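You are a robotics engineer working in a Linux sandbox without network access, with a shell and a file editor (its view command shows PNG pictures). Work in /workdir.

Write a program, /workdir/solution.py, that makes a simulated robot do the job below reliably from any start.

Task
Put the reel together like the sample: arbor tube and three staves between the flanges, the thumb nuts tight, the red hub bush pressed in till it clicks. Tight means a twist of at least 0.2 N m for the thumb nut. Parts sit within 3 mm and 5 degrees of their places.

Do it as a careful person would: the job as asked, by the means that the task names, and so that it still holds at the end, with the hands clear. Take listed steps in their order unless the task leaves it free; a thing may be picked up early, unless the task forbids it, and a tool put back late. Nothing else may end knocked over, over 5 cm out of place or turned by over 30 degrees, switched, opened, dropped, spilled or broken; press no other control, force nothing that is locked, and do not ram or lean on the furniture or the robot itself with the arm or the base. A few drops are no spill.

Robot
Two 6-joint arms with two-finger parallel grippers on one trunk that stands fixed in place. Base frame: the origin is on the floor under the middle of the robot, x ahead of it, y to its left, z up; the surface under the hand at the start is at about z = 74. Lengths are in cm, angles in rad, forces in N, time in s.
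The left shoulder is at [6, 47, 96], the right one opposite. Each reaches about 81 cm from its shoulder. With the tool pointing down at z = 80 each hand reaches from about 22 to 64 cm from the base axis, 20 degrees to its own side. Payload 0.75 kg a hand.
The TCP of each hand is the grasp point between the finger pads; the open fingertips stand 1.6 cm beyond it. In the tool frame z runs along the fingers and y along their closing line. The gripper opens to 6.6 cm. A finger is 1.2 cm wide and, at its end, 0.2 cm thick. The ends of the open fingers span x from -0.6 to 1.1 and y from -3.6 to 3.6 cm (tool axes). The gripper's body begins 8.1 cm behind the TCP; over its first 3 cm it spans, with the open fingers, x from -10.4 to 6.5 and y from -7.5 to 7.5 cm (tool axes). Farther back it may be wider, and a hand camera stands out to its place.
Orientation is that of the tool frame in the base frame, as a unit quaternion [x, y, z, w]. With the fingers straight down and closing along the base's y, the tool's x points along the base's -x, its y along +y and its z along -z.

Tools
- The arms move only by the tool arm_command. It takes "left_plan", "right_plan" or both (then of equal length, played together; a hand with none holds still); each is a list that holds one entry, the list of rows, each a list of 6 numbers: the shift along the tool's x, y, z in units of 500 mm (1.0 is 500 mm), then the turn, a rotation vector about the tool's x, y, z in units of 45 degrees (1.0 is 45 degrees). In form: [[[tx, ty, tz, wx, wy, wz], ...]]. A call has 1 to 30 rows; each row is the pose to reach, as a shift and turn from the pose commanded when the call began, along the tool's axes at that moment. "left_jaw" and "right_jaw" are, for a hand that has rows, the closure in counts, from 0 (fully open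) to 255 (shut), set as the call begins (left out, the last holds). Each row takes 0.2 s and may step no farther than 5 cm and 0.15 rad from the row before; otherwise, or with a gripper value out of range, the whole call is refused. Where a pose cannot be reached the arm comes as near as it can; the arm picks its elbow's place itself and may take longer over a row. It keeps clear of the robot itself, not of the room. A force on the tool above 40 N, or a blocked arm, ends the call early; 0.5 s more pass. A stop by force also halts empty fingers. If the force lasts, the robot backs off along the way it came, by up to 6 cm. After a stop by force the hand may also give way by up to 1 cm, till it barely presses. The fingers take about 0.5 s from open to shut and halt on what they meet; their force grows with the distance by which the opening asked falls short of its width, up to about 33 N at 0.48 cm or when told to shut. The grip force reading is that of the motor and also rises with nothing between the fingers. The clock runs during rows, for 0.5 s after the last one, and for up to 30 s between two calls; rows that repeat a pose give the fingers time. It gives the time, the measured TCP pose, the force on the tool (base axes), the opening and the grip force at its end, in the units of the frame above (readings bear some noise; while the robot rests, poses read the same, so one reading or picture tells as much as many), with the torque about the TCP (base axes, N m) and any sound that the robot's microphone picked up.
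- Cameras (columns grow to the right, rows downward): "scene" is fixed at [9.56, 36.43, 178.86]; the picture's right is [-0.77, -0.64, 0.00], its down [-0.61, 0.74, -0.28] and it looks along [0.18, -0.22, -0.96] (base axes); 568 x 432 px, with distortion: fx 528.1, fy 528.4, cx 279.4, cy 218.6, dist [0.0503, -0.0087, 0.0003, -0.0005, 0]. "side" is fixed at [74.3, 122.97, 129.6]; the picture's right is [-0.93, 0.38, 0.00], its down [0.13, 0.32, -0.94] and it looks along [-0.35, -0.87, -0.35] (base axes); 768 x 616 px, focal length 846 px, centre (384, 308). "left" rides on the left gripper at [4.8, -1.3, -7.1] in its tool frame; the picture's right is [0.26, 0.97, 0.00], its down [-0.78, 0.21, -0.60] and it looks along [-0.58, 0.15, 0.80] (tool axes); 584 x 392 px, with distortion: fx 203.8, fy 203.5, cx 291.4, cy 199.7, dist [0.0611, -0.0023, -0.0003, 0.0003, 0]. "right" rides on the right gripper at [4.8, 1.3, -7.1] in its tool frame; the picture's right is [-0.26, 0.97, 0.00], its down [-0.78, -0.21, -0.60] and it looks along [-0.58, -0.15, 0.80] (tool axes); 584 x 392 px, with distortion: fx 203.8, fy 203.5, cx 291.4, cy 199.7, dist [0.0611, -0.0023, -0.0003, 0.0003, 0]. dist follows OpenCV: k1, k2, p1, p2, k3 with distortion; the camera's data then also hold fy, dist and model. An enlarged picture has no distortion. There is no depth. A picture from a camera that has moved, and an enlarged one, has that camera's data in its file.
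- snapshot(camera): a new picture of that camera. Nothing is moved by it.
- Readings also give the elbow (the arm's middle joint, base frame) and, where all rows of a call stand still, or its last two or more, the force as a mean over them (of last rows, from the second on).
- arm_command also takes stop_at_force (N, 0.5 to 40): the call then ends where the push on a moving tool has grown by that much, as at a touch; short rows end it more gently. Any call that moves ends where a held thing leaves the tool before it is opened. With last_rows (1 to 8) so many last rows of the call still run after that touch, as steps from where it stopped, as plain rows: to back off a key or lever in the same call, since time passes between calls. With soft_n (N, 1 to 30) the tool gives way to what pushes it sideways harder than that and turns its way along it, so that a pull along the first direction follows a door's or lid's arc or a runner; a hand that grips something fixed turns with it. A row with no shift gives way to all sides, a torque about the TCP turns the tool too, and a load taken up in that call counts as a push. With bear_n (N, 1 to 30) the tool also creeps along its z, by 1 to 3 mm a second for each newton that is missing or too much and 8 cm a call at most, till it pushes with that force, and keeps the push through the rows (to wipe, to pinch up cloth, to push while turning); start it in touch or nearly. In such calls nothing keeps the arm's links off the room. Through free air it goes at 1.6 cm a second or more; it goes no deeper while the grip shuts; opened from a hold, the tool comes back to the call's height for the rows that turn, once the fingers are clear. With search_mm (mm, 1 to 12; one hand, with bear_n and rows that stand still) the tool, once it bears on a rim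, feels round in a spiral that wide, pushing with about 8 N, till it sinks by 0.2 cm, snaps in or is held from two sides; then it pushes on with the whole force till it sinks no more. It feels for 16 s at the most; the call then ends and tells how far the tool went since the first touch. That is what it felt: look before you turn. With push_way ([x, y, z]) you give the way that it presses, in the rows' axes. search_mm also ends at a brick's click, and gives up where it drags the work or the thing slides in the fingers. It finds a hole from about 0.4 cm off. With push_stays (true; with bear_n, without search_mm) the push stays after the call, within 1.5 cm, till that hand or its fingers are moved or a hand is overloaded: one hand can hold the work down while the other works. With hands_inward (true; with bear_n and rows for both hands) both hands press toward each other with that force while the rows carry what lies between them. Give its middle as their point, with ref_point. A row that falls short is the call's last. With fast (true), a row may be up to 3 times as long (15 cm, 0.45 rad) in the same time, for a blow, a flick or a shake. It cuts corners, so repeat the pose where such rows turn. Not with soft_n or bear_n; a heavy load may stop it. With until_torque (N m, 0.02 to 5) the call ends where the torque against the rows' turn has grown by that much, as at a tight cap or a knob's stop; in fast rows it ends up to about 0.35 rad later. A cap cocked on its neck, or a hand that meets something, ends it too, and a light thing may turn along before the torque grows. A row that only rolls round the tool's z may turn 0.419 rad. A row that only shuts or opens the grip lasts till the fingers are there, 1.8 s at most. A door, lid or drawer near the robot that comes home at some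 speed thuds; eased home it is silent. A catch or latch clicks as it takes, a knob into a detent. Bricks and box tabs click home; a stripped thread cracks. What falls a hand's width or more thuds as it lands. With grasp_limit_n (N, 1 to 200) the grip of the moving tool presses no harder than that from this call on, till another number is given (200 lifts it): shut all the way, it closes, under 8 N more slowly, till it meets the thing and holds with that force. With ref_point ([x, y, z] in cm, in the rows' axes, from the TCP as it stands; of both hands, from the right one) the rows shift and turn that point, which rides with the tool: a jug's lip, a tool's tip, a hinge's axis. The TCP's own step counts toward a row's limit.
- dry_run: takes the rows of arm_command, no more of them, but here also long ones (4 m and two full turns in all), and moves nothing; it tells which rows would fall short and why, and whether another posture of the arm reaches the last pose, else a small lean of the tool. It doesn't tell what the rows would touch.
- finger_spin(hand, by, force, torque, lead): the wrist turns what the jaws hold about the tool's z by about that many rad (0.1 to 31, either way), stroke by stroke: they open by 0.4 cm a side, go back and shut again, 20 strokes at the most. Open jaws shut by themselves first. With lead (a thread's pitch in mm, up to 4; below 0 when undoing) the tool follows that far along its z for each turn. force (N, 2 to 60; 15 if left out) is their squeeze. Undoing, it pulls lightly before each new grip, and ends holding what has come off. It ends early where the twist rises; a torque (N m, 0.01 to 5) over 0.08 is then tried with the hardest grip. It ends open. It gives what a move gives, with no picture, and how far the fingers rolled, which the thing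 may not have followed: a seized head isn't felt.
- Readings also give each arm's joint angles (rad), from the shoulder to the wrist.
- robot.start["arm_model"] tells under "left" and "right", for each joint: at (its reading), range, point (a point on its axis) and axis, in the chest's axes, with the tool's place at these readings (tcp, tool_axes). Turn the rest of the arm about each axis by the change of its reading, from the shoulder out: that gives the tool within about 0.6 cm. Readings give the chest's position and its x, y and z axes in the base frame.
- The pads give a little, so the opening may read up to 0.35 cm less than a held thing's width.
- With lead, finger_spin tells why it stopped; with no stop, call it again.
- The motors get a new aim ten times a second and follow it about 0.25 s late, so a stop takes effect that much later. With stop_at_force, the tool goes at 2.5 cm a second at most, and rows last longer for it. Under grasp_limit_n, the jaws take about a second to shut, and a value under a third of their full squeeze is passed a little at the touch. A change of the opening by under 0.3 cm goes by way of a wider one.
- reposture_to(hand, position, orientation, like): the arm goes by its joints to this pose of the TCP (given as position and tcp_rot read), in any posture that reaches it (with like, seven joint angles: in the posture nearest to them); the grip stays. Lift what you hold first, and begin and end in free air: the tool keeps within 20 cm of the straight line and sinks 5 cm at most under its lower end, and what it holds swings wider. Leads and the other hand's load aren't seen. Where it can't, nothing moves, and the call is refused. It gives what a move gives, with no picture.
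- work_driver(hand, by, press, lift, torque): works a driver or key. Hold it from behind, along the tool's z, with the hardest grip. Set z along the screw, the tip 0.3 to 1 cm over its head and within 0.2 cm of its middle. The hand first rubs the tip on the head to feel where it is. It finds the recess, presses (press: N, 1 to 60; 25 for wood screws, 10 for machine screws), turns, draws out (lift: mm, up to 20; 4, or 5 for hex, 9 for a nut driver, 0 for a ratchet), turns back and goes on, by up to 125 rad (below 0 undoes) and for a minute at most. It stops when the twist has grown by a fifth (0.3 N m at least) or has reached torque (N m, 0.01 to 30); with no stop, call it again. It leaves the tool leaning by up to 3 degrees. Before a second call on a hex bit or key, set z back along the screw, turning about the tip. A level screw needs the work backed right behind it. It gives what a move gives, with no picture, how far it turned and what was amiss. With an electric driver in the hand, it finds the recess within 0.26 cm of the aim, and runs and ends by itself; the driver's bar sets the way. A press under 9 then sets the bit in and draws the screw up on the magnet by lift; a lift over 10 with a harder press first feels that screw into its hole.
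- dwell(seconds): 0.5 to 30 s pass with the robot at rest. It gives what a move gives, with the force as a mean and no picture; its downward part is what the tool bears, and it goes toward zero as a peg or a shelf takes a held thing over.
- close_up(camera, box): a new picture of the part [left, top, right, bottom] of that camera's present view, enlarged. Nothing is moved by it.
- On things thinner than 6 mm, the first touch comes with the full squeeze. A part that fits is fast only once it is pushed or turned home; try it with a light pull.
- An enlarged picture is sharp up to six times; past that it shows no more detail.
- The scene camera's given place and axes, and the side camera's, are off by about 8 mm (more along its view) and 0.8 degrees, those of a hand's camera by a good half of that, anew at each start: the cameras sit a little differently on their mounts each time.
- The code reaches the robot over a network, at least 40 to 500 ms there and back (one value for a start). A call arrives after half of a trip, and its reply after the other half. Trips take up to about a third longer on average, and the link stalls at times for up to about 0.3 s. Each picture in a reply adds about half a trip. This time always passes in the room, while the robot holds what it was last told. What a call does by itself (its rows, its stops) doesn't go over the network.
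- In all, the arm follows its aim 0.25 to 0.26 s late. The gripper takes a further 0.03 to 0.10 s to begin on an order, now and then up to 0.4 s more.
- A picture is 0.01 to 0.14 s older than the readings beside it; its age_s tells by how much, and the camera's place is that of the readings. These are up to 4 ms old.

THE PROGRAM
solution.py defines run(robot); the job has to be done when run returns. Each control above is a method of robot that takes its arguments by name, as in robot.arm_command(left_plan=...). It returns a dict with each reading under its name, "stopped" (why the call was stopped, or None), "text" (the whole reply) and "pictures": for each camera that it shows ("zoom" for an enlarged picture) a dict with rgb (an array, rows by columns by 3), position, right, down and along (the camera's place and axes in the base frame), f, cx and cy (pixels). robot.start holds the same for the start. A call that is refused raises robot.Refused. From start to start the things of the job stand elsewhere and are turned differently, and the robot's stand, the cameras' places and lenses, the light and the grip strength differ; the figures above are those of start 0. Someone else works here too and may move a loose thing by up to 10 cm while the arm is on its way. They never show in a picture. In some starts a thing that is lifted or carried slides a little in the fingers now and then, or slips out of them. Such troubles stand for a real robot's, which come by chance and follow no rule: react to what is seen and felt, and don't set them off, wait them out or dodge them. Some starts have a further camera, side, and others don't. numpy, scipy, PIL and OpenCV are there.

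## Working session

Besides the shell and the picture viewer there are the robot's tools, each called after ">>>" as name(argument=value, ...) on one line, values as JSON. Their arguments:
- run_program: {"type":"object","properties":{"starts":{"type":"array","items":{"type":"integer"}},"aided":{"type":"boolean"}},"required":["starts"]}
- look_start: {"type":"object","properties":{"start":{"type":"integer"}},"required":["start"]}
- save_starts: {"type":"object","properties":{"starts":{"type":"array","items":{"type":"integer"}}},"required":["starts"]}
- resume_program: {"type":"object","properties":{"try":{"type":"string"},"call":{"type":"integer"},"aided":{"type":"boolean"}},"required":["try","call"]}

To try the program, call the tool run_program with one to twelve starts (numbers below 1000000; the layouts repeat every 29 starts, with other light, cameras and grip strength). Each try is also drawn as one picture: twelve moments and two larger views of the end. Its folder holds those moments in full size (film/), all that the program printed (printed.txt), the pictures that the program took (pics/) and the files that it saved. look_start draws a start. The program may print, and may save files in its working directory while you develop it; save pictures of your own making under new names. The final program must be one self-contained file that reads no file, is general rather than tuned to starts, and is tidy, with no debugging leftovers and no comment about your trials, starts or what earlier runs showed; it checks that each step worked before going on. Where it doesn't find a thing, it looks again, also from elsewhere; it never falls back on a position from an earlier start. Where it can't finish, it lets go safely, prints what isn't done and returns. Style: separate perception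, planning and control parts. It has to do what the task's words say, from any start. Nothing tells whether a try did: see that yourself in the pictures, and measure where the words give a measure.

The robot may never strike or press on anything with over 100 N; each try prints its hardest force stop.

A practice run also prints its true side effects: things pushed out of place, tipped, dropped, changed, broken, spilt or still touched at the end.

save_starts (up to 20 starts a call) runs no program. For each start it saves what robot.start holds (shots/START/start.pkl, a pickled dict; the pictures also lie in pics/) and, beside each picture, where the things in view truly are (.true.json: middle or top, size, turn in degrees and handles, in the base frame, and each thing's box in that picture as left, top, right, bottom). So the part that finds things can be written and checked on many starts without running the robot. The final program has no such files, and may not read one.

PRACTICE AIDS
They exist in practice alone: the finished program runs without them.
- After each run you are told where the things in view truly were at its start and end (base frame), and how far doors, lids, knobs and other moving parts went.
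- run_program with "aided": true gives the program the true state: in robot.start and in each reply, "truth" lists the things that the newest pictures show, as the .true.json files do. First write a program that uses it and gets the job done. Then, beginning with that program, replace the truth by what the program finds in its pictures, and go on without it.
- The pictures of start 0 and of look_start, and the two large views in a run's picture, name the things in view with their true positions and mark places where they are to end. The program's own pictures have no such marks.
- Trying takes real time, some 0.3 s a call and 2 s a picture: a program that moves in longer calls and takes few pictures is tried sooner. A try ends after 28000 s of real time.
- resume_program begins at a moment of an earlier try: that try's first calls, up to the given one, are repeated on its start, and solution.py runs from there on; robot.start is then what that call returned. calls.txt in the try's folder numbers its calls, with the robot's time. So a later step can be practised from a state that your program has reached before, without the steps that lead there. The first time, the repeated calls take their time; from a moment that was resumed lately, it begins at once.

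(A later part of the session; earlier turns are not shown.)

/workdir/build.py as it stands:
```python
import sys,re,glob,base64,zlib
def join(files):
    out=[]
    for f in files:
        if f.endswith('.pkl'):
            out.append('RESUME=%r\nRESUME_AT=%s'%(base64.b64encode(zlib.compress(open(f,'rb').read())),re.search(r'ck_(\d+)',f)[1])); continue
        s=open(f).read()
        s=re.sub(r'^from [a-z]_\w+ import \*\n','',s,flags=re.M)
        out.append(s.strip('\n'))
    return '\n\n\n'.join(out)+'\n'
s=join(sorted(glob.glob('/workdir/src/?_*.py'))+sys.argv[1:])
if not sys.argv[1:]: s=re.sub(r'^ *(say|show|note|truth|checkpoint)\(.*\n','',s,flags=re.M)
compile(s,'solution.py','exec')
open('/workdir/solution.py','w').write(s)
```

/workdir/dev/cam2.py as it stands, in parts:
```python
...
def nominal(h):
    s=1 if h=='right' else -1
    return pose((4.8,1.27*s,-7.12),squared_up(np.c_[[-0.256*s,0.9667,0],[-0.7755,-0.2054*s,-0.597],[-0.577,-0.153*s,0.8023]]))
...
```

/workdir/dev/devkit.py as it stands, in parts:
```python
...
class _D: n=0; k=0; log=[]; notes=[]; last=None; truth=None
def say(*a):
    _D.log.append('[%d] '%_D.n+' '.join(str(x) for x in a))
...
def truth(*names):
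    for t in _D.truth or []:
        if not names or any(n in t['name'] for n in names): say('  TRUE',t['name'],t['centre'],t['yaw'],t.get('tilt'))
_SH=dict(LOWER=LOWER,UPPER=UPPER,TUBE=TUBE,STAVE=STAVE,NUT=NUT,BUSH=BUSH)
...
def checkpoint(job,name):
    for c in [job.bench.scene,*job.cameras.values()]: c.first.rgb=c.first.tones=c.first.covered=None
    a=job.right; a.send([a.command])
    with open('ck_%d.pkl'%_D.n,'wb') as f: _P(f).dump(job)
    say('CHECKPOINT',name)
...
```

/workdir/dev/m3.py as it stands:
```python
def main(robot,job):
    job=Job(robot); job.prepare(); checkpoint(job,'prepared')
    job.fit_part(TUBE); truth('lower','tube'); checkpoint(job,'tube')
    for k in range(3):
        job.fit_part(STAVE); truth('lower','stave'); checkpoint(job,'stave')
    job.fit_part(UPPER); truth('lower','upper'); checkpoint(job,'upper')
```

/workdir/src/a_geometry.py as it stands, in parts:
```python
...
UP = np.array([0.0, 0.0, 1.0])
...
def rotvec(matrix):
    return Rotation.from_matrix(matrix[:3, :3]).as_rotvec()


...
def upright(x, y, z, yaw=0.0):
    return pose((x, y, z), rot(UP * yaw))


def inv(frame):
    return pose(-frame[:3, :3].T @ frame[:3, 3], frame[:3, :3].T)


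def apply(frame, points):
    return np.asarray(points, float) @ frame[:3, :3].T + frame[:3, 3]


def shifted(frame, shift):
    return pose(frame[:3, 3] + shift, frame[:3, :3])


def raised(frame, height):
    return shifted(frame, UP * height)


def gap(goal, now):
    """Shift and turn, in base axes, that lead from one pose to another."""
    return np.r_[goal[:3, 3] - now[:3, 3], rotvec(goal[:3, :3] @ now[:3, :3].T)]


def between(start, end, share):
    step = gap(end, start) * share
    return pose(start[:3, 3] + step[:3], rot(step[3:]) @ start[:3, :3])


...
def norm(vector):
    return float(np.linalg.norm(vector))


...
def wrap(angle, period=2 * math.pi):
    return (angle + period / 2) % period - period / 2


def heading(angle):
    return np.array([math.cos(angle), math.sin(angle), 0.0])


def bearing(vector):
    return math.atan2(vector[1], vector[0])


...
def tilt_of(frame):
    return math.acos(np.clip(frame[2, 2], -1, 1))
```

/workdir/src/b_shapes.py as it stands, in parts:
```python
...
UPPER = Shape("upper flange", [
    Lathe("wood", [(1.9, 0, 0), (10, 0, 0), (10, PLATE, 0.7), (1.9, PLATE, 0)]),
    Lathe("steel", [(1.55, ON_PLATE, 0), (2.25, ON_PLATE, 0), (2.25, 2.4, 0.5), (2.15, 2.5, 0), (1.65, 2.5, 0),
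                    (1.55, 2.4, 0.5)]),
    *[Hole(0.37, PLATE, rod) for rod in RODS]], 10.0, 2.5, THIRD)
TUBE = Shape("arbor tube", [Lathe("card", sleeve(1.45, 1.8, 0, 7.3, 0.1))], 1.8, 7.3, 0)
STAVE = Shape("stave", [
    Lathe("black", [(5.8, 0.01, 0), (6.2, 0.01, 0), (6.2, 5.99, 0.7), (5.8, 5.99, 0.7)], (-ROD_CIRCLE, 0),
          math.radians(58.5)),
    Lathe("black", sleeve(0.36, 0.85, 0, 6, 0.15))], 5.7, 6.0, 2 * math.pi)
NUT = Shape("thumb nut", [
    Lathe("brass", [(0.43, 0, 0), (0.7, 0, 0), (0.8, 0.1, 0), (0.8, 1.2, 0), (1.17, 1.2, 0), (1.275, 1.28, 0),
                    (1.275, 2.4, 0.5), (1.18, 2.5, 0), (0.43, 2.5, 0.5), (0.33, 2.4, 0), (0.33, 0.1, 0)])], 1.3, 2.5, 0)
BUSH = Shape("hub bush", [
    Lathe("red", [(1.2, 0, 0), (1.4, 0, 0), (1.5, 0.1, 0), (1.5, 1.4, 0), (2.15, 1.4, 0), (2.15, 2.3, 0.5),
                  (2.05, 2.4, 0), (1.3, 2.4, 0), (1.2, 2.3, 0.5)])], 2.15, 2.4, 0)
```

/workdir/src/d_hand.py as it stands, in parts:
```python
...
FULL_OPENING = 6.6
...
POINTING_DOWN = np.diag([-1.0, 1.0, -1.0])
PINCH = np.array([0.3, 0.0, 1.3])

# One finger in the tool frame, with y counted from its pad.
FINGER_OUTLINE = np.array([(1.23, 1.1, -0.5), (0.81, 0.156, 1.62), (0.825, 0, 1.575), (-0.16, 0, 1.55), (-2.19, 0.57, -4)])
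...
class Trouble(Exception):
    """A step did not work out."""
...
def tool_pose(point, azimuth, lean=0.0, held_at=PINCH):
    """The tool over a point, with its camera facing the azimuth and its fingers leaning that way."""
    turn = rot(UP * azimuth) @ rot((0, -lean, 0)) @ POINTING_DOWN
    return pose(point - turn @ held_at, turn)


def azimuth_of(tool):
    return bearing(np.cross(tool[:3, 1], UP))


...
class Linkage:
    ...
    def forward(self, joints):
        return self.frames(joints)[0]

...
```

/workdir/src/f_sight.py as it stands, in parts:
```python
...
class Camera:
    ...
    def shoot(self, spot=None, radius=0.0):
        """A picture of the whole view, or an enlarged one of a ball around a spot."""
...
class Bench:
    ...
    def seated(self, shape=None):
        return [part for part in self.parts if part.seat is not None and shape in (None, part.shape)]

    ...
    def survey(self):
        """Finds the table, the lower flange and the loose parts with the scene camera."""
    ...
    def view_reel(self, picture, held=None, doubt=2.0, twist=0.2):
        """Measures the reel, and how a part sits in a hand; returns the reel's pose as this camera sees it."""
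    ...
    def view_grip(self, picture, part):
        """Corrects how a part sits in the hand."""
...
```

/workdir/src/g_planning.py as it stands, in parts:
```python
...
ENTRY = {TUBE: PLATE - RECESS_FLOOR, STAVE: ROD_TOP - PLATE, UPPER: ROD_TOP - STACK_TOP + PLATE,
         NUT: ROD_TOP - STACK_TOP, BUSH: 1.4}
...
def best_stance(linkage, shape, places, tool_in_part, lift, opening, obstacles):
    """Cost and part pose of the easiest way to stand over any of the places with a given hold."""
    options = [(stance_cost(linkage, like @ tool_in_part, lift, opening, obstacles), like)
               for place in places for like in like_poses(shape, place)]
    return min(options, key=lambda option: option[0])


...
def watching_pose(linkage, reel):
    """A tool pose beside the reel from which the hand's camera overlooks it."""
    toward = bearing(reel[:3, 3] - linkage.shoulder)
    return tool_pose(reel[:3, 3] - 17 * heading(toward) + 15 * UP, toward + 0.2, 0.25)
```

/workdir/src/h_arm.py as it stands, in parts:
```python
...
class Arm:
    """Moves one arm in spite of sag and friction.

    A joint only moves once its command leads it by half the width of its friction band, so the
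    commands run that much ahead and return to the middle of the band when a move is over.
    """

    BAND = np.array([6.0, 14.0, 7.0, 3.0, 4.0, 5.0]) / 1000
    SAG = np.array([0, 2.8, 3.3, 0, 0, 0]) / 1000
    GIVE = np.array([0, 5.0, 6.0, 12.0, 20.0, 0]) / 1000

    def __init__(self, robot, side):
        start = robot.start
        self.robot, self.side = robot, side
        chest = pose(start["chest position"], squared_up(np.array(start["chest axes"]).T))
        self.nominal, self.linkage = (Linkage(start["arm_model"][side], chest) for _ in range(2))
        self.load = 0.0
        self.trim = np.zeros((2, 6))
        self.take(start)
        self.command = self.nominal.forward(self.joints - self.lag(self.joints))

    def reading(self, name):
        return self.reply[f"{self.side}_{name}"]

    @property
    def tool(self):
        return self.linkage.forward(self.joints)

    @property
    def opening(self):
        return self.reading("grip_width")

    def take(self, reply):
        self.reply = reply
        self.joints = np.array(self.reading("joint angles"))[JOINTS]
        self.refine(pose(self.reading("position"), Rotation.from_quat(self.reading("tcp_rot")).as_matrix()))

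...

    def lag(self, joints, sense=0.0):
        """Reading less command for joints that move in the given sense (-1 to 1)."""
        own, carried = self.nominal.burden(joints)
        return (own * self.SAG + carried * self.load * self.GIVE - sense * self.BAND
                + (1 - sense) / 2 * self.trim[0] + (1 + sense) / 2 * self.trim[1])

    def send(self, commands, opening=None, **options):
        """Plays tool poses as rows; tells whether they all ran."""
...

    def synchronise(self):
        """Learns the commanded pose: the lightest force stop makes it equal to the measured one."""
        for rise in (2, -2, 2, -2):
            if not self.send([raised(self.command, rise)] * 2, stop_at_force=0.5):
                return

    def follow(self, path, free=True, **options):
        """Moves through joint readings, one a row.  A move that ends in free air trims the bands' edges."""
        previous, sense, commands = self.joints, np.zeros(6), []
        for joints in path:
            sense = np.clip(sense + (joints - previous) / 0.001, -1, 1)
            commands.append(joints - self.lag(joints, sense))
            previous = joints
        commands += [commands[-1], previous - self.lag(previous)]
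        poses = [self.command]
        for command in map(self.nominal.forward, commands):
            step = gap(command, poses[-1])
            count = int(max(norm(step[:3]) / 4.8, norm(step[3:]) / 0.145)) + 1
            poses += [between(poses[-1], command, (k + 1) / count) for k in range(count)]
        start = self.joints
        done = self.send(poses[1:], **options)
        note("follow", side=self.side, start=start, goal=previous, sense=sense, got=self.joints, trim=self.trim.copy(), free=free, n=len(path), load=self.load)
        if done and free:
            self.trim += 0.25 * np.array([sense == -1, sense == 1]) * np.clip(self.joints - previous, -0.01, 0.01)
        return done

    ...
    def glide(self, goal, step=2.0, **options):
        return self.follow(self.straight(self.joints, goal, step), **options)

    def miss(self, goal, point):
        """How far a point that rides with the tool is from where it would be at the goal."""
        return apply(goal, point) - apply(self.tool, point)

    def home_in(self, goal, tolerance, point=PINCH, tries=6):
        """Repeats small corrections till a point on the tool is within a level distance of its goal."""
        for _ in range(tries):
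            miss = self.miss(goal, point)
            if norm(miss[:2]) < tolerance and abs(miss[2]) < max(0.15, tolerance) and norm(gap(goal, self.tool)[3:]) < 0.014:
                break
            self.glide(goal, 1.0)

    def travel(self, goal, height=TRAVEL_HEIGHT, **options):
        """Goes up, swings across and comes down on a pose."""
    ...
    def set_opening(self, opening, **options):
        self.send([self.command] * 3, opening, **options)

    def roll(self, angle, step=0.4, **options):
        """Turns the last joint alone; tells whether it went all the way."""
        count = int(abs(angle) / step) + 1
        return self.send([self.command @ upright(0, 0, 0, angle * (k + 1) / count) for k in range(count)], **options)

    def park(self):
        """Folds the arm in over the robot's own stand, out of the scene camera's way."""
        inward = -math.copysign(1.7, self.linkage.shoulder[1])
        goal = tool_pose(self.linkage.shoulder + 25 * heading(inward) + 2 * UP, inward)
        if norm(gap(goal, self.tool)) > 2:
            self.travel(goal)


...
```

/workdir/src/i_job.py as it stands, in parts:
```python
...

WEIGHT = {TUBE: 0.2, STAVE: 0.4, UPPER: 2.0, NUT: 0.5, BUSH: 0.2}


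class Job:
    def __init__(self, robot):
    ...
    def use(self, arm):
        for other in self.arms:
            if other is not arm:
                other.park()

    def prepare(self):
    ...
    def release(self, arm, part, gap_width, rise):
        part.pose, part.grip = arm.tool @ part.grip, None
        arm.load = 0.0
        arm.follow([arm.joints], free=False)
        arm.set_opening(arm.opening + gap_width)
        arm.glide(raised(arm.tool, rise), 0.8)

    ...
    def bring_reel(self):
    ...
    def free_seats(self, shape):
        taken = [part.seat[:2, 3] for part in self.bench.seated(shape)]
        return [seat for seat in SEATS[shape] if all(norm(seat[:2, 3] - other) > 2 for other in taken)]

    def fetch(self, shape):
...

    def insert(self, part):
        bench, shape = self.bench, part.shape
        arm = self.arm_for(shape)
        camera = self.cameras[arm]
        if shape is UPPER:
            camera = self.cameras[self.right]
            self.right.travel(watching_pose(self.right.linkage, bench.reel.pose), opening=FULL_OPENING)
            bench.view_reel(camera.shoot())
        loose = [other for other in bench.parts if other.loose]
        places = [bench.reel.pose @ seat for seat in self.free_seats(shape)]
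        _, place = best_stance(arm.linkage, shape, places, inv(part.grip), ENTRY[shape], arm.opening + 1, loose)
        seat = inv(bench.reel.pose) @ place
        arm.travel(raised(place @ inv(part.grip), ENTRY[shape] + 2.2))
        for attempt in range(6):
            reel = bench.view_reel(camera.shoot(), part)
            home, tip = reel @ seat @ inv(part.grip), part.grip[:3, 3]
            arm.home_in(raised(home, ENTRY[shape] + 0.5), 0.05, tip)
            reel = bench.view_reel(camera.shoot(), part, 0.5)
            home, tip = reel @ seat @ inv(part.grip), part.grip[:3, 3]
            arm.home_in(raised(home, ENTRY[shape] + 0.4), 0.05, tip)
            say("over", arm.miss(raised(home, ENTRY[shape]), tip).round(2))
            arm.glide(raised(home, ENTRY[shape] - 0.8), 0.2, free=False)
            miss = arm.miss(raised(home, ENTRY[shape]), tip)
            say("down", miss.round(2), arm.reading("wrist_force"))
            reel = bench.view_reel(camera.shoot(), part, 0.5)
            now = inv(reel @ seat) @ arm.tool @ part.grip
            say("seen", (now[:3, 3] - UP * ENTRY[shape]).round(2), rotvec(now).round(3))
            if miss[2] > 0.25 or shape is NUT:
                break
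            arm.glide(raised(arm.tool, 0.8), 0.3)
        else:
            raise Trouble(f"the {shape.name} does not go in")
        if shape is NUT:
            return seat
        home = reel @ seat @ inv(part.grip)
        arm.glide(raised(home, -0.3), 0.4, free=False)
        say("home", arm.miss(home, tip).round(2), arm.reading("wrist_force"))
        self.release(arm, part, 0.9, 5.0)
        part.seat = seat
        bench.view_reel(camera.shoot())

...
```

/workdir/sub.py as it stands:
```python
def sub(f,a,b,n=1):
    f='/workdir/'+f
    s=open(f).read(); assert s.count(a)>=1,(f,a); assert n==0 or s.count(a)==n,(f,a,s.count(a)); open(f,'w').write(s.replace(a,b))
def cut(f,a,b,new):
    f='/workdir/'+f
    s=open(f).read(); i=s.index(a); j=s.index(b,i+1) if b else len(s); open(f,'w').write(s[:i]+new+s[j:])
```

```bash
cd /workdir && ./L runs/020_start1 | sed -n '/262. CHECK/,$p' | cut -c1-200 | head -36; ./V runs/020_start1 67 73 91 92
```

```text
[262] CHECKPOINT stave
[266] v60 refresh upper flange 0.96 [-0.34 -0.03  0.22  0.    0.    0.01]
[270] v61 refresh upper flange 0.96 [0.03 0.01 0.01 0.   0.   0.  ]
[270] grasp miss [0.05 0.04 0.13]
[271] width 4.4 4.5 30.9
[274] v62 reel 0.80 [-0.067 -0.135  0.218  0.002  0.001  0.   ] sd [0.024 0.042 0.039 0.004 0.003 0.007] [0.9, 0.92, 0.77, 0.75, 0.63]
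[277] v63 grip 0.92 [ 0.115 -0.002 -0.069 -0.006 -0.002  0.008] sd [0.086 0.03  0.037 0.003 0.003 0.014]
[277] v64 reel 0.76 [-0.012  0.059  0.271  0.002  0.001 -0.007] sd [0.029 0.05  0.067 0.004 0.004 0.013] [0.93, 0.0, 0.56, 0.76, 0.74]
[284] v65 grip 0.91 [ 0.083 -0.045  0.145  0.003  0.004 -0.   ] sd [0.089 0.035 0.049 0.004 0.004 0.015]
[284] v66 reel 0.76 [ 0.048 -0.042  0.178  0.001 -0.    -0.054] sd [0.041 0.06  0.1   0.005 0.004 0.029] [0.88, 0.0, 0.53, 0.0, 0.0]
[290] over [ 0.07  0.04 -0.52]
[291] down [-0.15  0.19  0.08] [-1.4, 3.8, -0.8]
[292] v67 grip 0.90 [-0.008  0.006 -0.122  0.005  0.026 -0.003] sd [0.091 0.034 0.054 0.004 0.004 0.015]
[292] v68 reel 0.78 [ 0.023 -0.043  0.12   0.001 -0.001 -0.003] sd [0.048 0.066 0.113 0.005 0.005 0.031] [0.89, 0.0, 0.62, 0.0, 0.0]
[292] seen [ 0.09 -0.22  0.11] [ 0.015 -0.007  0.008]
[294] v69 grip 0.93 [ 0.077 -0.033  0.035  0.001  0.004  0.001] sd [0.088 0.03  0.044 0.003 0.004 0.013]
[294] v70 reel 0.81 [-0.026  0.025  0.173  0.001 -0.    -0.   ] sd [0.04  0.056 0.091 0.005 0.004 0.026] [0.9, 0.0, 0.6, 0.89, 0.0]
[301] v71 grip 0.92 [-0.053  0.021 -0.02  -0.001 -0.002 -0.003] sd [0.091 0.032 0.046 0.004 0.004 0.014]
[301] v72 reel 0.82 [ 0.01  -0.004  0.164  0.001 -0.    -0.004] sd [0.043 0.061 0.101 0.005 0.004 0.028] [0.91, 0.0, 0.6, 0.75, 0.0]
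[307] over [-0.05  0.07 -0.58]
[308] down [-0.19  0.24 -0.02] [-5.1, 7.4, -1.9]
[309] v73 grip 0.89 [ 0.007  0.016 -0.008  0.004  0.035 -0.001] sd [0.092 0.033 0.052 0.004 0.005 0.014]
[309] v74 reel 0.76 [ 0.007 -0.011  0.139  0.001 -0.001  0.003] sd [0.043 0.062 0.106 0.005 0.005 0.029] [0.88, 0.0, 0.54, 0.0, 0.0]
[309] seen [ 0.15 -0.22  0.06] [ 0.021 -0.01  -0.002]
[311] v75 grip 0.94 [ 0.011 -0.016  0.022  0.001 -0.002 -0.003] sd [0.091 0.029 0.043 0.004 0.004 0.012]
[311] v76 reel 0.83 [-0.009  0.016  0.174  0.001 -0.     0.001] sd [0.04  0.059 0.096 0.005 0.004 0.026] [0.9, 0.0, 0.8, 0.88, 0.0]
[314] v77 grip 0.93 [-0.02   0.031 -0.012 -0.002  0.001  0.001] sd [0.092 0.031 0.042 0.004 0.004 0.013]
[314] v78 reel 0.83 [-0.03  -0.004  0.187  0.001 -0.    -0.003] sd [0.039 0.058 0.096 0.005 0.004 0.028] [0.92, 0.0, 0.67, 0.75, 0.0]
[316] over [ 0.02 -0.   -0.28]
[317] down [-0.14  0.14 -0.04] [-4.6, 7.8, -2.0]
[318] v79 grip 0.93 [-0.036  0.005 -0.037  0.008  0.01  -0.   ] sd [0.094 0.032 0.047 0.004 0.004 0.013]
[318] v80 reel 0.80 [ 0.008 -0.013  0.155  0.001 -0.001  0.004] sd [0.042 0.062 0.105 0.005 0.005 0.03 ] [0.93, 0.0, 0.5, 0.0, 0.0]
[318] seen [ 0.09 -0.19  0.12] [ 0.002 -0.001 -0.005]
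[320] v81 grip 0.93 [ 0.016 -0.01   0.022 -0.001 -0.     0.002] sd [0.094 0.028 0.039 0.003 0.004 0.013]
[320] v82 reel 0.82 [-0.034  0.057  0.272  0.002  0.001 -0.003] sd [0.034 0.051 0.081 0.005 0.004 0.024] [0.93, 0.0, 0.69, 0.8, 0.0]
[323] v83 grip 0.93 [ 0.029  0.001 -0.021  0.     0.002 -0.001] sd [0.091 0.031 0.042 0.004 0.004 0.012][ WARN:0@0.030] global loadsave.cpp:275 findDecoder imread_('runs/020_start1/v091.jpg'): can't open/read file: check file path/integrity
[ WARN:0@0.030] global loadsave.cpp:275 findDecoder imread_('runs/020_start1/v092.jpg'): can't open/read file: check file path/integrity
Traceback (most recent call last):
  File "/workdir/./V", line 5, in <module>
    mont([cv2.imread('%s/v%03d.jpg'%(d,int(k))) for k in a],cols,'/workdir/view/a.png',{1:1,2:.55,3:.4}[cols])
    ~~~~^^^^^^^^^^^^^^^^^^^^^^^^^^^^^^^^^^^^^^^^^^^^^^^^^^^^^^^^^^^^^^^^^^^^^^^^^^^^^^^^^^^^^^^^^^^^^^^^^^^^^^
  File "/workdir/mont.py", line 4, in mont
    ims=[cv2.resize(i,None,fx=scale,fy=scale,interpolation=cv2.INTER_AREA if scale<1 else cv2.INTER_CUBIC) for i in ims]
         ~~~~~~~~~~^^^^^^^^^^^^^^^^^^^^^^^^^^^^^^^^^^^^^^^^^^^^^^^^^^^^^^^^^^^^^^^^^^^^^^^^^^^^^^^^^^^^^^^
cv2.error: OpenCV(4.12.0) /io/opencv/modules/imgproc/src/resize.cpp:4208: error: (-215:Assertion failed) !ssize.empty() in function 'resize'
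```

View /workdir/view/a.png

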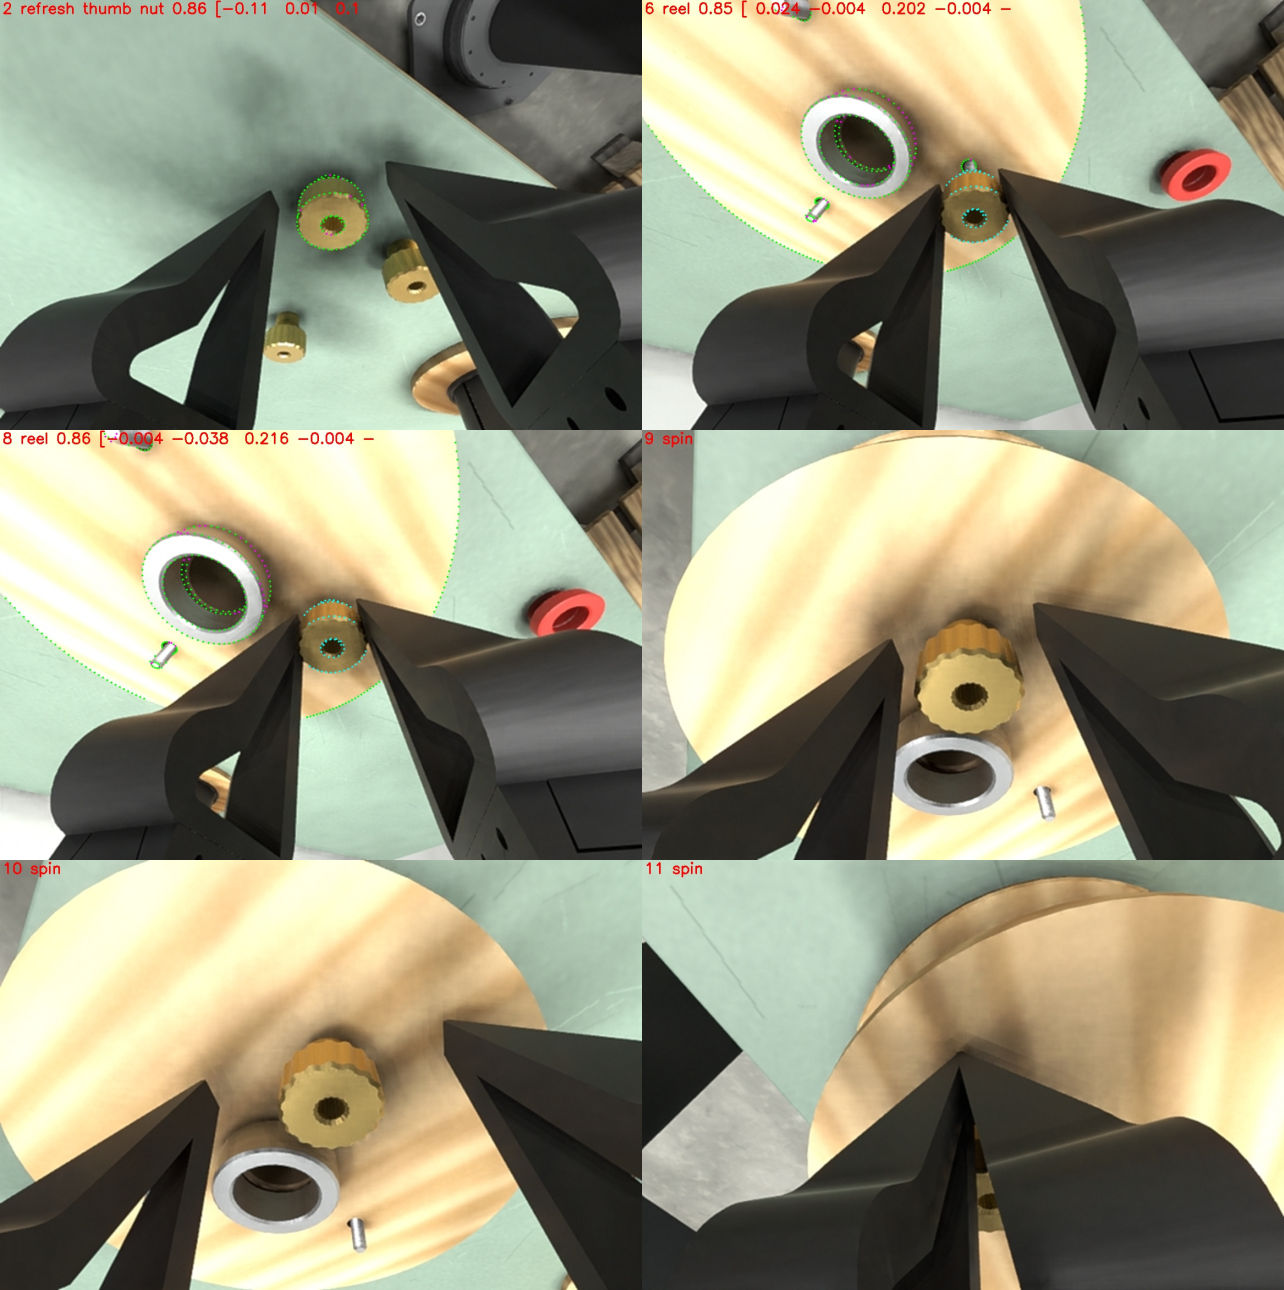

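```bash
cd /workdir && python - <<'EOF'
from sub import *
f='src/h_arm.py'
cut(f,'    def synchronise(','    def follow(','''    def synchronise(self):
        """Rows count from the commanded pose, so one absolute move makes that pose known."""
        goal = raised(self.read, 2)
        try:
            self.take(self.robot.reposture_to(hand=self.side, position=goal[:3, 3].tolist(), like=self.reading("joint angles"),
                                              orientation=Rotation.from_matrix(goal[:3, :3]).as_quat().tolist()))
            self.command = self.read if self.reply["stopped"] else goal
        except self.robot.Refused:
            say("SYNC REFUSED")
            pass

''')
cut(f,'    def roll(','    def park(','''    def roll(self, angle, step=0.4, **options):
        """Turns the last joint alone; tells whether it went all the way."""
        count = int(abs(angle) / step) + 1
        return self.send([self.command @ upright(0, 0, 0, angle * k / count) for k in range(count + 1)], **options)

    def press(self, force):
        """Bears down on what the tool touches."""
        goal = self.nominal.forward(self.joints - self.lag(self.joints, push=force))
        count = int(norm(gap(goal, self.command)[:3]) / 0.6) + 1
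        return self.send([between(self.command, goal, (k + 1) / count) for k in range(count)] + [goal])

''')
sub(f,'def lag(self, joints, sense=0.0):','def lag(self, joints, sense=0.0, push=0.0):')
sub(f,'carried * self.load * self.GIVE','carried * (self.load - push) * self.GIVE')
sub(f,'GIVE = np.array([0, 5.0, 6.0, 12.0, 20.0, 0])','GIVE = np.array([0, 5.0, 4.5, 12.0, 12.0, 0])')
sub(f,'''    def take(self''','''    @property
    def twist(self):
        return self.reading("wrist_torque")[2]

    def take(self''')
f='src/i_job.py'
cut(f,'    def insert(',None,'''    def insert(self, part):
        """Takes a held part to a free seat and starts it there; returns the seat and the tool's pose at it."""
        bench, shape, arm = self.bench, part.shape, part.hand
        camera = self.cameras[arm]
        if shape is UPPER:
            camera = self.cameras[self.right]
            self.right.travel(watching_pose(self.right.linkage, bench.reel.pose), opening=FULL_OPENING)
            spot = bench.reel.centre + 5 * UP
            fixed = bench.view_reel(camera.shoot(spot, 13))

        def look(doubt):
            if shape is not UPPER:
                return bench.view_reel(camera.shoot(), part, doubt) @ seat @ inv(part.grip)
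            bench.view_grip(camera.shoot(spot, 13), part)
            return fixed @ seat @ inv(part.grip)

        loose = [other for other in bench.parts if other.loose]
        places = [bench.reel.pose @ seat for seat in self.free_seats(shape)]
        _, place = best_stance(arm.linkage, shape, places, inv(part.grip), ENTRY[shape], arm.opening + 1, loose)
        seat = inv(bench.reel.pose) @ place
        arm.travel(raised(place @ inv(part.grip), ENTRY[shape] + 2.2))
        arm.home_in(raised(look(2.0), ENTRY[shape] + 0.8), 0.15, part.grip[:3, 3])
        for attempt in range(10):
            home, tip = shifted(look(0.5), heading(2.4 * attempt) * 0.03 * max(attempt - 2, 0)), part.grip[:3, 3]
            arm.home_in(raised(home, ENTRY[shape] + 0.35), 0.06, tip)
            say("over", arm.miss(raised(home, ENTRY[shape]), tip).round(2))
            arm.glide(raised(home, ENTRY[shape] - 0.8), 0.2, free=False)
            say("down", arm.miss(raised(home, ENTRY[shape]), tip).round(2), arm.reading("wrist_force"))
            home = look(0.5)
            now = inv(home @ part.grip) @ arm.tool @ part.grip
            say("seen", shape.name, (now[:3, 3] - UP * ENTRY[shape]).round(2), rotvec(now).round(3))
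            if now[2, 3] < ENTRY[shape] - 0.3 and tilt_of(now) < 0.06 and norm(now[:2, 3]) < 0.35:
                return seat, home
            arm.glide(raised(arm.tool, 0.9), 0.3)
        raise Trouble(f"the {shape.name} does not go in")

    def set_in(self, part):
        arm = part.hand
        seat, home = self.insert(part)
        if part.shape is not BUSH:
            arm.glide(raised(home, -0.3), 0.4, free=False)
        else:
            arm.glide(raised(home, -0.3), 0.4, free=False)
        say("home", arm.miss(home, part.grip[:3, 3]).round(2), arm.reading("wrist_force"))
        self.release(arm, part, 0.9, 5.0)
        part.seat = seat
        self.bench.view_reel(self.cameras[arm].shoot())

    def centre_on(self, part, height, tolerance):
        """Brings the right hand's axis over a part on the reel, the fingertips a height over its seat."""
        arm = self.right
        reel = self.bench.view_reel(self.cameras[arm].shoot(), doubt=1.0)
        goal = tool_pose(apply(reel @ part.seat, UP * height), azimuth_of(arm.tool), held_at=TIPS)
        say("centre", arm.miss(goal, TIPS).round(2))
        arm.home_in(goal, tolerance, TIPS)

    def run_down(self, nut):
        """Spins a nut down its rod till the twist rises; returns the twist of turning it freely."""
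        arm, idle = self.right, []
        seat, home = self.insert(nut)
        arm.glide(raised(home, 0.2), 0.2, free=False)
        nut.seat, nut.grip, arm.load = seat, None, 0.0
        for stroke in range(12):
            if not arm.roll(STROKE - arm.joints[5], 0.3, until_torque=0.1) and stroke > 3:
                break
            idle.append(arm.twist)
            say("stroke", arm.twist, arm.opening, arm.reading("wrist_force"))
            arm.roll(-STROKE - arm.joints[5], opening=3.6)
            self.centre_on(nut, 1.0, 0.16)
            truth('nut')
            arm.set_opening(0)
        return float(np.median(idle))

    def tighten(self, nut, idle):
        arm = self.right
        for _ in range(4):
            arm.set_opening(3.4)
            arm.glide(raised(arm.tool, 1.0), 0.5)
            across = wrap(azimuth_of(arm.tool) + arm.joints[5] - bearing(nut.centre - self.bench.reel.centre) + 1.1, math.pi) - 1.1
            arm.roll(across - arm.joints[5])
            self.centre_on(nut, 1.2, 0.1)
            self.centre_on(nut, 0.25, 0.1)
            arm.set_opening(0)
            arm.press(12)
            while arm.joints[5] < STROKE and arm.opening > 1.8:
                arm.roll(0.22)
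                say("tight", arm.joints[5].round(2), arm.twist, arm.opening, apply(arm.tool, TIPS).round(2), arm.reading("wrist_force"))
                if arm.twist > idle + TIGHT:
                    arm.set_opening(3.1)
                    arm.glide(raised(arm.tool, 5.0), 0.6)
                    self.bench.view_reel(self.cameras[arm].shoot())
                    return
        raise Trouble("a thumb nut does not get tight")

    def press_home(self, bush):
        arm = self.right
        self.use(arm)
        toward = bearing(bush.centre - arm.linkage.shoulder)
        arm.travel(tool_pose(apply(bush.pose, UP * 6.0), toward, held_at=TIPS), opening=3.1)
        self.centre_on(bush, 4.0, 0.08)
        arm.glide(raised(arm.tool, -1.8), 0.3, free=False)
        checkpoint(self, 'press')
        for force in (8, 14, 20, 26, 31, 35):
            arm.press(force)
            say("press", force, apply(arm.tool, TIPS).round(2), arm.reading("wrist_force"), arm.opening)
            if "click" in arm.reply.get("heard", ""):
                break
        arm.press(0)
        arm.glide(raised(arm.tool, 5.0), 0.6)
        self.bench.view_reel(self.cameras[arm].shoot())

    def recover(self):
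        for part in self.bench.parts:
            if part.grip is not None:
                if part.hand.opening > 0.15:
                    raise RuntimeError("held")
                part.grip, part.hand.load = None, 0.0
        for arm in self.arms:
            if arm.opening < 5:
                arm.set_opening(arm.opening + 1.5)
        self.use(None)
        self.bench.survey()

    def fit_part(self, shape):
        for _ in range(3):
            try:
                self.bring_reel()
                part = self.fetch(shape)
                if shape is NUT:
                    self.tighten(part, self.run_down(part))
                else:
                    self.set_in(part)
                if shape is BUSH:
                    self.press_home(part)
                return
            except Trouble as trouble:
                say("TROUBLE", trouble)
                self.recover()
        raise RuntimeError("gave up")
''')
sub(f,'''BUSH: 0.2}
''','''BUSH: 0.2}
STROKE = 2.7
TIGHT = 0.36
''')
sub('src/d_hand.py','''PINCH = np.array([0.3, 0.0, 1.3])
''','''PINCH = np.array([0.3, 0.0, 1.3])
TIPS = np.array([0.0, 0.0, 1.58])
''')
open('dev/m3.py','w').write('''def main(robot,job):
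    if job is None:
        job=Job(robot); job.prepare(); checkpoint(job,'prepared')
    for shape,n,name in ((TUBE,1,'tube'),(STAVE,3,'stave'),(UPPER,1,'upper'),(NUT,3,'nut'),(BUSH,1,'bush')):
        while len(job.bench.seated(shape))<n:
            job.fit_part(shape); truth('lower',name); checkpoint(job,name)
''')
sub('dev/devkit.py',"""    for t in _D.truth or []:
        if not names or any(n in t['name'] for n in names): say('  TRUE',t['name'],t['centre'],t['yaw'],t.get('tilt'))""",
"""    say('  TRUE',*['%s %s %s %s;'%(t['name'].split()[-1 if 'flange' not in t['name'] else 0],t['centre'],t['yaw'],t.get('tilt') or '') for t in _D.truth or [] if not names or any(n in t['name'] for n in names)])""")
EOF
python build.py dev/devkit.py dev/m3.py
```

```text
(no output)
```

>>> run_program(starts=[1,3], aided=true)

```text
start 1: the program ran to its end; ended at 1441 s after 637 calls; force stops 1, the hardest at 41 N; side effects: none; picture: runs/022_start1/film.png
truly, at the start (base frame, cm): lower reel flange middle [51.9, 11.0, 78.6], turned -96.0 degrees; arbor tube middle [32.7, -6.4, 77.6], turned -22.0 degrees; upper reel flange middle [48.6, 36.2, 75.3], turned -99.0 degrees; barrel stave middle [52.5, -9.6, 77.0], turned -160.0 degrees; barrel stave middle [58.4, -21.1, 77.0], turned -74.0 degrees; barrel stave middle [63.0, -31.0, 77.0], turned -84.0 degrees; hub bush middle [35.2, 14.9, 75.2], turned -124.0 degrees; thumb nut middle [43.8, -15.4, 75.2], turned -96.0 degrees; thumb nut middle [40.5, -20.4, 75.2], turned -96.0 degrees; thumb nut middle [34.8, -25.9, 75.2], turned -84.0 degrees
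truly, at the end (base frame, cm): lower reel flange middle [33.9, -6.5, 78.6], turned -113.0 degrees; arbor tube middle [33.8, -6.5, 78.0], turned -41.0 degrees; upper reel flange middle [33.9, -6.5, 82.1], turned -113.0 degrees; barrel stave middle [33.4, -2.0, 77.9], turned 97.0 degrees; barrel stave middle [38.2, -8.3, 77.9], turned -22.0 degrees; barrel stave middle [30.3, -9.4, 77.9], turned -143.0 degrees; hub bush middle [33.9, -6.5, 83.3], turned -146.0 degrees; thumb nut middle [33.3, -1.6, 83.0], turned -132.0 degrees; thumb nut middle [40.5, -20.4, 75.2], turned -96.0 degrees; thumb nut middle [38.5, -8.5, 83.0], turned -119.0 degrees
[637] CHECKPOINT bush

start 3: the program ran to its end; ended at 947 s after 496 calls; force stops 0; side effects: none; picture: runs/022_start3/film.png
truly, at the start (base frame, cm): lower reel flange middle [53.5, 1.4, 78.6], turned -104.0 degrees; arbor tube middle [45.8, -16.2, 77.6], turned -71.0 degrees; upper reel flange middle [49.5, 32.7, 75.3], turned -83.0 degrees; barrel stave middle [66.8, -18.3, 77.0], turned -92.0 degrees; barrel stave middle [50.9, -24.5, 77.0], turned -116.0 degrees; barrel stave middle [46.4, -32.2, 77.0], turned -95.0 degrees; hub bush middle [37.0, 8.9, 75.2], turned -90.0 degrees; thumb nut middle [36.2, -9.9, 75.2], turned 173.0 degrees; thumb nut middle [39.2, -26.9, 75.2], turned -32.0 degrees; thumb nut middle [38.6, -37.7, 75.2], turned -139.0 degrees
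truly, at the end (base frame, cm): lower reel flange middle [41.7, -12.1, 78.6], turned -134.0 degrees; arbor tube middle [41.7, -12.1, 78.1], turned -85.0 degrees; upper reel flange middle [41.7, -12.2, 82.1], turned 106.0 degrees; barrel stave middle [42.8, -7.7, 77.9], turned 77.0 degrees; barrel stave middle [37.3, -13.4, 77.9], turned -164.0 degrees; barrel stave middle [45.0, -15.3, 77.9], turned -44.0 degrees; hub bush middle [37.0, 8.9, 75.2], turned -90.0 degrees; thumb nut middle [55.0, -37.5, 75.2], turned 110.0 degrees; thumb nut middle [45.3, -15.6, 83.0], turned -141.0 degrees; thumb nut middle [42.9, -7.3, 83.0], turned -153.0 degrees
    ~~~~^^^^^^^^^^^^^^^^^^^^^^^^^^^^^^^^^^^^^^^^^^^^^^^^^^^^^^^^^^
  File "solution.py", line 1805, in main
    job.fit_part(shape); truth('lower',name); checkpoint(job,name)
    ~~~~~~~~~~~~^^^^^^^
  File "solution.py", line 1736, in fit_part
    raise RuntimeError("gave up")
RuntimeError: gave up
```

```bash
cd /workdir; for d in runs/022*; do ./L $d | grep 'runs\|STOP\|SYNC\|TROUBLE\|seen \|CHECK\|Error\|press\|EXTRA' | cut -c1-130; done
```

```text
runs/022_start1
[54] CHECKPOINT prepared
[124] seen arbor tube [ 0.28  0.45 -0.1 ] [ 0.043 -0.031 -0.006]
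[131] seen arbor tube [-0.09 -0.1  -0.49] [-0.005  0.009  0.004]
[137] CHECKPOINT tube
[158] seen stave [-0.13 -0.07 -0.83] [-0.003  0.004  0.008]
[164] CHECKPOINT stave
[190] seen stave [ 0.04 -0.   -0.89] [-0.002 -0.002 -0.001]
[196] CHECKPOINT stave
[219] seen stave [-0.04  0.05 -1.11] [-0.     0.     0.002]
[225] CHECKPOINT stave
[252] seen upper flange [-0.09  0.04 -1.08] [-0.    -0.001 -0.001]
[258] CHECKPOINT upper
[271] STOP arm_command stopped in row 6 (right hand): the held thing left the tool; the commanded pose is now the measured one
[284] seen thumb nut [ 0.16 -0.07 -0.72] [-0.018  0.018 -0.003]
[401] TROUBLE a thumb nut does not get tight
[432] seen thumb nut [-0.01  0.07 -0.64] [ 0.008 -0.01   0.004]
[468] STOP arm_command stopped in row 13 (right hand): the torque grew by the amount asked; the commanded pose is now the measured
[489] CHECKPOINT nut
[517] seen thumb nut [ 0.03 -0.04 -0.13] [-0.088  0.127 -0.   ]
[527] seen thumb nut [ 0.01 -0.05 -0.76] [-0.002 -0.011  0.005]
[564] STOP arm_command stopped in row 14 (right hand): the torque grew by the amount asked; the commanded pose is now the measured
[585] CHECKPOINT nut
[611] seen hub bush [ 0.03  0.03 -0.39] [-0.001 -0.001  0.007]
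[612] EXTRA arm_command {'heard': 'snap'}
[627] CHECKPOINT press
[628] press 8 [33.25 -6.52 84.76] [0.5, 1.4, 7.0] 3.12
[629] press 14 [33.26 -6.5  84.73] [2.0, 2.6, 16.7] 3.12
[630] press 20 [33.26 -6.5  84.72] [0.7, 0.7, 21.3] 3.12
[631] press 26 [33.28 -6.48 84.69] [0.5, 0.7, 28.8] 3.12
[632] press 31 [33.28 -6.47 84.68] [-0.6, -0.4, 35.7] 3.12
[633] STOP arm_command stopped in row 3 (right hand): the force on the tool passed its limit at 41 N (the readings are from after 
[633] EXTRA arm_command {'stops so far': '1, the hardest at 41 N'}
[633] press 35 [33.26 -6.49 84.74] [-1.8, -1.4, 3.8] 3.12
[634] EXTRA arm_command {'stops so far': '1, the hardest at 41 N'}
[635] EXTRA arm_command {'stops so far': '1, the hardest at 41 N'}
[637] EXTRA arm_command {'stops so far': '1, the hardest at 41 N'}
[637] CHECKPOINT bush
runs/022_start3
[55] CHECKPOINT prepared
[121] seen arbor tube [ 0.03 -0.15 -0.48] [-0.018 -0.003  0.   ]
[127] CHECKPOINT tube
[147] seen stave [ 0.02 -0.11 -0.76] [-0.014 -0.013  0.009]
[153] CHECKPOINT stave
[172] seen stave [-0.03 -0.04 -0.77] [-0.021 -0.004  0.026]
[178] CHECKPOINT stave
[222] seen stave [-0.06 -0.02 -1.21] [ 0.039  0.017 -0.038]
[228] CHECKPOINT stave
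[253] seen upper flange [ 0.05 -0.05 -0.69] [-0.005  0.    -0.003]
[259] CHECKPOINT upper
[282] seen thumb nut [-0.04  0.03 -0.61] [-0.025  0.086 -0.001]
[289] seen thumb nut [-0.    0.07 -0.76] [-0.002 -0.011 -0.01 ]
[323] STOP arm_command stopped in row 15 (right hand): the torque grew by the amount asked; the commanded pose is now the measured
[348] CHECKPOINT nut
[376] seen thumb nut [-0.06  0.02 -0.74] [ 0.015 -0.005  0.013]
[416] STOP arm_command stopped in row 13 (right hand): the torque grew by the amount asked; the commanded pose is now the measured
[441] CHECKPOINT nut
[453] TROUBLE the fingers missed the lower flange
[472] TROUBLE the fingers missed the lower flange
[490] TROUBLE the fingers missed the lower flange
    raise RuntimeError("gave up")
RuntimeError: gave up
```

```bash
cd /workdir && ./L runs/022_start1 | sed -n '/258. CHECK/,/^.30[0-9]/p;/^.468/,/489. CHECK/p;/^.60[5-9]/,/627. CHECK/p' | cut -c1-170; ./L runs/022_start3 | sed -n '/^.289/,/348. CHECK/p' | grep -v ' reel ' | cut -c1-170
```

```text
[258] CHECKPOINT upper
[261] v59 refresh thumb nut 0.82 [ 0.1  -0.41  0.27  0.   -0.   -0.  ]
[264] v60 refresh thumb nut 0.84 [-0.07 -0.01  0.16  0.   -0.    0.  ]
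[269] grasp miss [-0.01  0.04 -0.01]
[270] width 2.49 2.55 30.8
[271] STOP arm_command stopped in row 6 (right hand): the held thing left the tool; the commanded pose is now the measured one
[273] v61 grip 0.00 [ 0.  0.  0. -0.  0. -0.] sd [0.3  0.1  0.3  0.02 0.15 0.  ]
[273] v62 reel 0.90 [ 0.097  0.063  0.259  0.     0.001 -0.006] sd [0.05  0.052 0.038 0.004 0.004 0.01 ] [0.92, 0.98, 0.0, 0.0, 0.0, 0.0]
[280] v63 grip 0.32 [ 0.339 -0.024  0.14  -0.001  0.031  0.   ] sd [0.127 0.061 0.275 0.02  0.06  0.   ]
[280] v64 reel 0.89 [-0.044  0.003  0.268  0.001  0.001  0.007] sd [0.053 0.058 0.037 0.004 0.004 0.012] [0.0, 0.99, 0.0, 0.0, 0.0, 0.0]
[282] over [-0.01 -0.   -0.31]
[283] down [-0.25 -0.1   0.68] [1.9, 1.6, -0.7]
[284] v65 grip 0.21 [ 0.046 -0.016  0.015 -0.     0.032 -0.   ] sd [0.126 0.073 0.276 0.02  0.057 0.   ]
[284] v66 reel 0.90 [0.015 0.012 0.267 0.001 0.001 0.005] sd [0.055 0.057 0.032 0.004 0.004 0.018] [0.0, 0.99, 0.0, 0.0, 0.0, 0.0]
[284] seen thumb nut [ 0.16 -0.07 -0.72] [-0.018  0.018 -0.003]
[286] stroke 0.03 0.0 [1.4, 0.9, 0.3]
[288] v67 reel 0.74 [-0.063 -0.007  0.233  0.002  0.001 -0.011] sd [0.027 0.028 0.021 0.003 0.003 0.005] [0.98, 0.92, 0.8, 0.0, 0.0, 0.0, 0.02]
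[288] centre [-0.48 -0.45 -0.88]
[289]   TRUE nut [40.9, -30.5, 75.2] -111.0 ; nut [40.5, -20.4, 75.2] -96.0 ; nut [34.6, -25.9, 75.2] -76.0 ;
[291] stroke 0.05 0.48 [-0.3, 0.2, 1.1]
[293] v68 reel 0.73 [-0.086  0.049  0.274  0.004  0.     0.007] sd [0.027 0.027 0.022 0.003 0.003 0.005] [0.9, 0.92, 0.83, 0.0, 0.0, 0.0, 0.08]
[293] centre [-0.09 -0.14 -0.29]
[295]   TRUE nut [40.9, -30.5, 75.2] -111.0 ; nut [40.5, -20.4, 75.2] -96.0 ; nut [34.6, -25.9, 75.2] -76.0 ;
[297] stroke 0.02 0.48 [-2.3, -1.7, 0.7]
[299] v69 reel 0.72 [-0.13   0.091  0.258  0.003  0.    -0.007] sd [0.025 0.029 0.022 0.003 0.003 0.006] [0.9, 0.9, 0.93, 0.0, 0.0, 0.0, 0.04]
[299] centre [-0.21 -0.13 -0.33]
[300]   TRUE nut [40.9, -30.5, 75.2] -111.0 ; nut [40.5, -20.4, 75.2] -96.0 ; nut [34.6, -25.9, 75.2] -76.0 ;
[468] STOP arm_command stopped in row 13 (right hand): the torque grew by the amount asked; the commanded pose is now the measured one
[472] v103 reel 0.91 [-0.136  0.05   0.268  0.002 -0.001 -0.031] sd [0.043 0.042 0.022 0.003 0.003 0.008] [0.65, 0.96, 0.9, 0.0, 0.0, 0.0, 0.0, 0.97]
[472] centre [-0.18 -0.14 -1.12]
[479] v104 reel 0.88 [ 0.002  0.007  0.268  0.003 -0.002  0.003] sd [0.042 0.041 0.021 0.003 0.003 0.008] [0.88, 0.94, 0.91, 0.0, 0.0, 0.0, 0.0, 0.92]
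[479] centre [-0.13 -0.06 -1.22]
[484] tight -1.81 0.35 2.25 [39.37 -7.2  82.2 ] [0.8, -0.1, 9.2]
[485] tight -1.6 0.57 2.25 [39.36 -7.22 82.19] [-1.5, -1.5, 9.6]
[488] v105 reel 0.88 [-0.083  0.074  0.232  0.002 -0.    -0.015] sd [0.042 0.045 0.026 0.004 0.003 0.007] [0.63, 0.97, 0.0, 0.0, 0.0, 0.0, 0.0, 0.95]
[488]   TRUE lower [35.0, -5.9, 78.6] -106.0 ; nut [40.9, -30.5, 75.2] -111.0 ; nut [40.5, -20.4, 75.2] -96.0 ; nut [39.8, -7.3, 83.0] -113.0 ;
[489] CHECKPOINT nut
[609] over [-0.03 -0.02 -0.73]
[610] down [0.   0.03 0.45] [-3.7, 5.9, -1.1]
[611] v134 grip 0.92 [ 0.011 -0.004 -0.022 -0.002  0.005 -0.   ] sd [0.022 0.013 0.04  0.011 0.011 0.   ]
[611] v135 reel 0.79 [ 0.057  0.036  0.219  0.001 -0.    -0.007] sd [0.034 0.035 0.019 0.003 0.003 0.006] [0.69, 0.98, 0.0, 0.0, 0.0, 0.0, 0.14, 0.9, 0.78]
[611] seen hub bush [ 0.03  0.03 -0.39] [-0.001 -0.001  0.007]
[612] EXTRA arm_command {'heard': 'snap'}
[612] home [ 0.01  0.02 -0.03] [-2.6, 5.9, -2.8]
[616] v136 reel 0.81 [ 0.098 -0.003  0.22  -0.001  0.     0.005] sd [0.036 0.036 0.023 0.003 0.003 0.006] [0.78, 0.99, 0.0, 0.0, 0.0, 0.0, 0.14, 0.96, 0.89, 0.87]
[619] v137 reel 0.82 [ 0.129  0.142  0.244 -0.002  0.001 -0.   ] sd [0.037 0.035 0.023 0.003 0.003 0.006] [0.96, 0.98, 0.0, 0.0, 0.0, 0.0, 0.2, 0.89, 0.0, 0.95]
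[619] centre [-0.06  0.21 -1.57]
[627] CHECKPOINT press
[289] v69 grip 0.82 [-0.001 -0.003 -0.004  0.002 -0.011  0.   ] sd [0.049 0.026 0.074 0.016 0.018 0.   ]
[289] seen thumb nut [-0.    0.07 -0.76] [-0.002 -0.011 -0.01 ]
[291] stroke 0.05 2.46 [0.6, 0.6, -1.4]
[293] centre [-0.2  -0.19 -0.35]
[295]   TRUE nut [55.0, -37.5, 75.2] 110.0 ; nut [39.2, -26.9, 75.2] -32.0 ; nut [42.0, -5.4, 83.6] 96.0 ;
[297] stroke 0.03 2.45 [0.4, 0.9, 0.4]
[299] centre [-0.17 -0.08  0.07]
[300]   TRUE nut [55.0, -37.5, 75.2] 110.0 ; nut [39.2, -26.9, 75.2] -32.0 ; nut [42.0, -5.5, 83.5] 150.0 ;
[302] stroke 0.07 2.49 [-1.0, -0.1, 0.1]
[304] centre [-0.08  0.12  0.03]
[304]   TRUE nut [55.0, -37.5, 75.2] 110.0 ; nut [39.2, -26.9, 75.2] -32.0 ; nut [42.0, -5.6, 83.4] -157.0 ;
[306] stroke 0.06 2.5 [-1.5, -0.8, -0.3]
[308] centre [-0.13  0.03 -0.03]
[308]   TRUE nut [55.0, -37.5, 75.2] 110.0 ; nut [39.2, -26.9, 75.2] -32.0 ; nut [42.0, -5.6, 83.3] -105.0 ;
[310] stroke 0.03 2.45 [-1.2, -0.3, 0.6]
[312] centre [-0.1  -0.07 -0.01]
[312]   TRUE nut [55.0, -37.5, 75.2] 110.0 ; nut [39.2, -26.9, 75.2] -32.0 ; nut [42.0, -5.7, 83.3] -55.0 ;
[314] stroke 0.07 2.47 [-1.9, -1.3, -0.2]
[316] centre [-0.09 -0.12  0.01]
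[316]   TRUE nut [55.0, -37.5, 75.2] 110.0 ; nut [39.2, -26.9, 75.2] -32.0 ; nut [42.0, -5.8, 83.2] 0.0 ;
[318] stroke 0.01 2.46 [0.9, 0.3, 0.1]
[320] centre [-0.17 -0.11  0.02]
[321]   TRUE nut [55.0, -37.5, 75.2] 110.0 ; nut [39.2, -26.9, 75.2] -32.0 ; nut [41.9, -5.7, 83.1] 57.0 ;
[323] STOP arm_command stopped in row 15 (right hand): the torque grew by the amount asked; the commanded pose is now the measured one
[327] centre [-0.37 -0.31 -2.18]
[334] centre [-0.07  0.03 -1.57]
[343] tight -0.62 0.27 2.26 [41.83 -5.7  82.2 ] [-0.7, -1.7, 6.0]
[344] tight -0.41 0.44 2.27 [41.81 -5.71 82.19] [0.1, -0.3, 5.4]
[347]   TRUE lower [41.3, -10.9, 78.6] -126.0 ; nut [55.0, -37.5, 75.2] 110.0 ; nut [39.2, -26.9, 75.2] -32.0 ; nut [41.8, -5.9, 83.0] -147.0 ;
[348] CHECKPOINT nut
```

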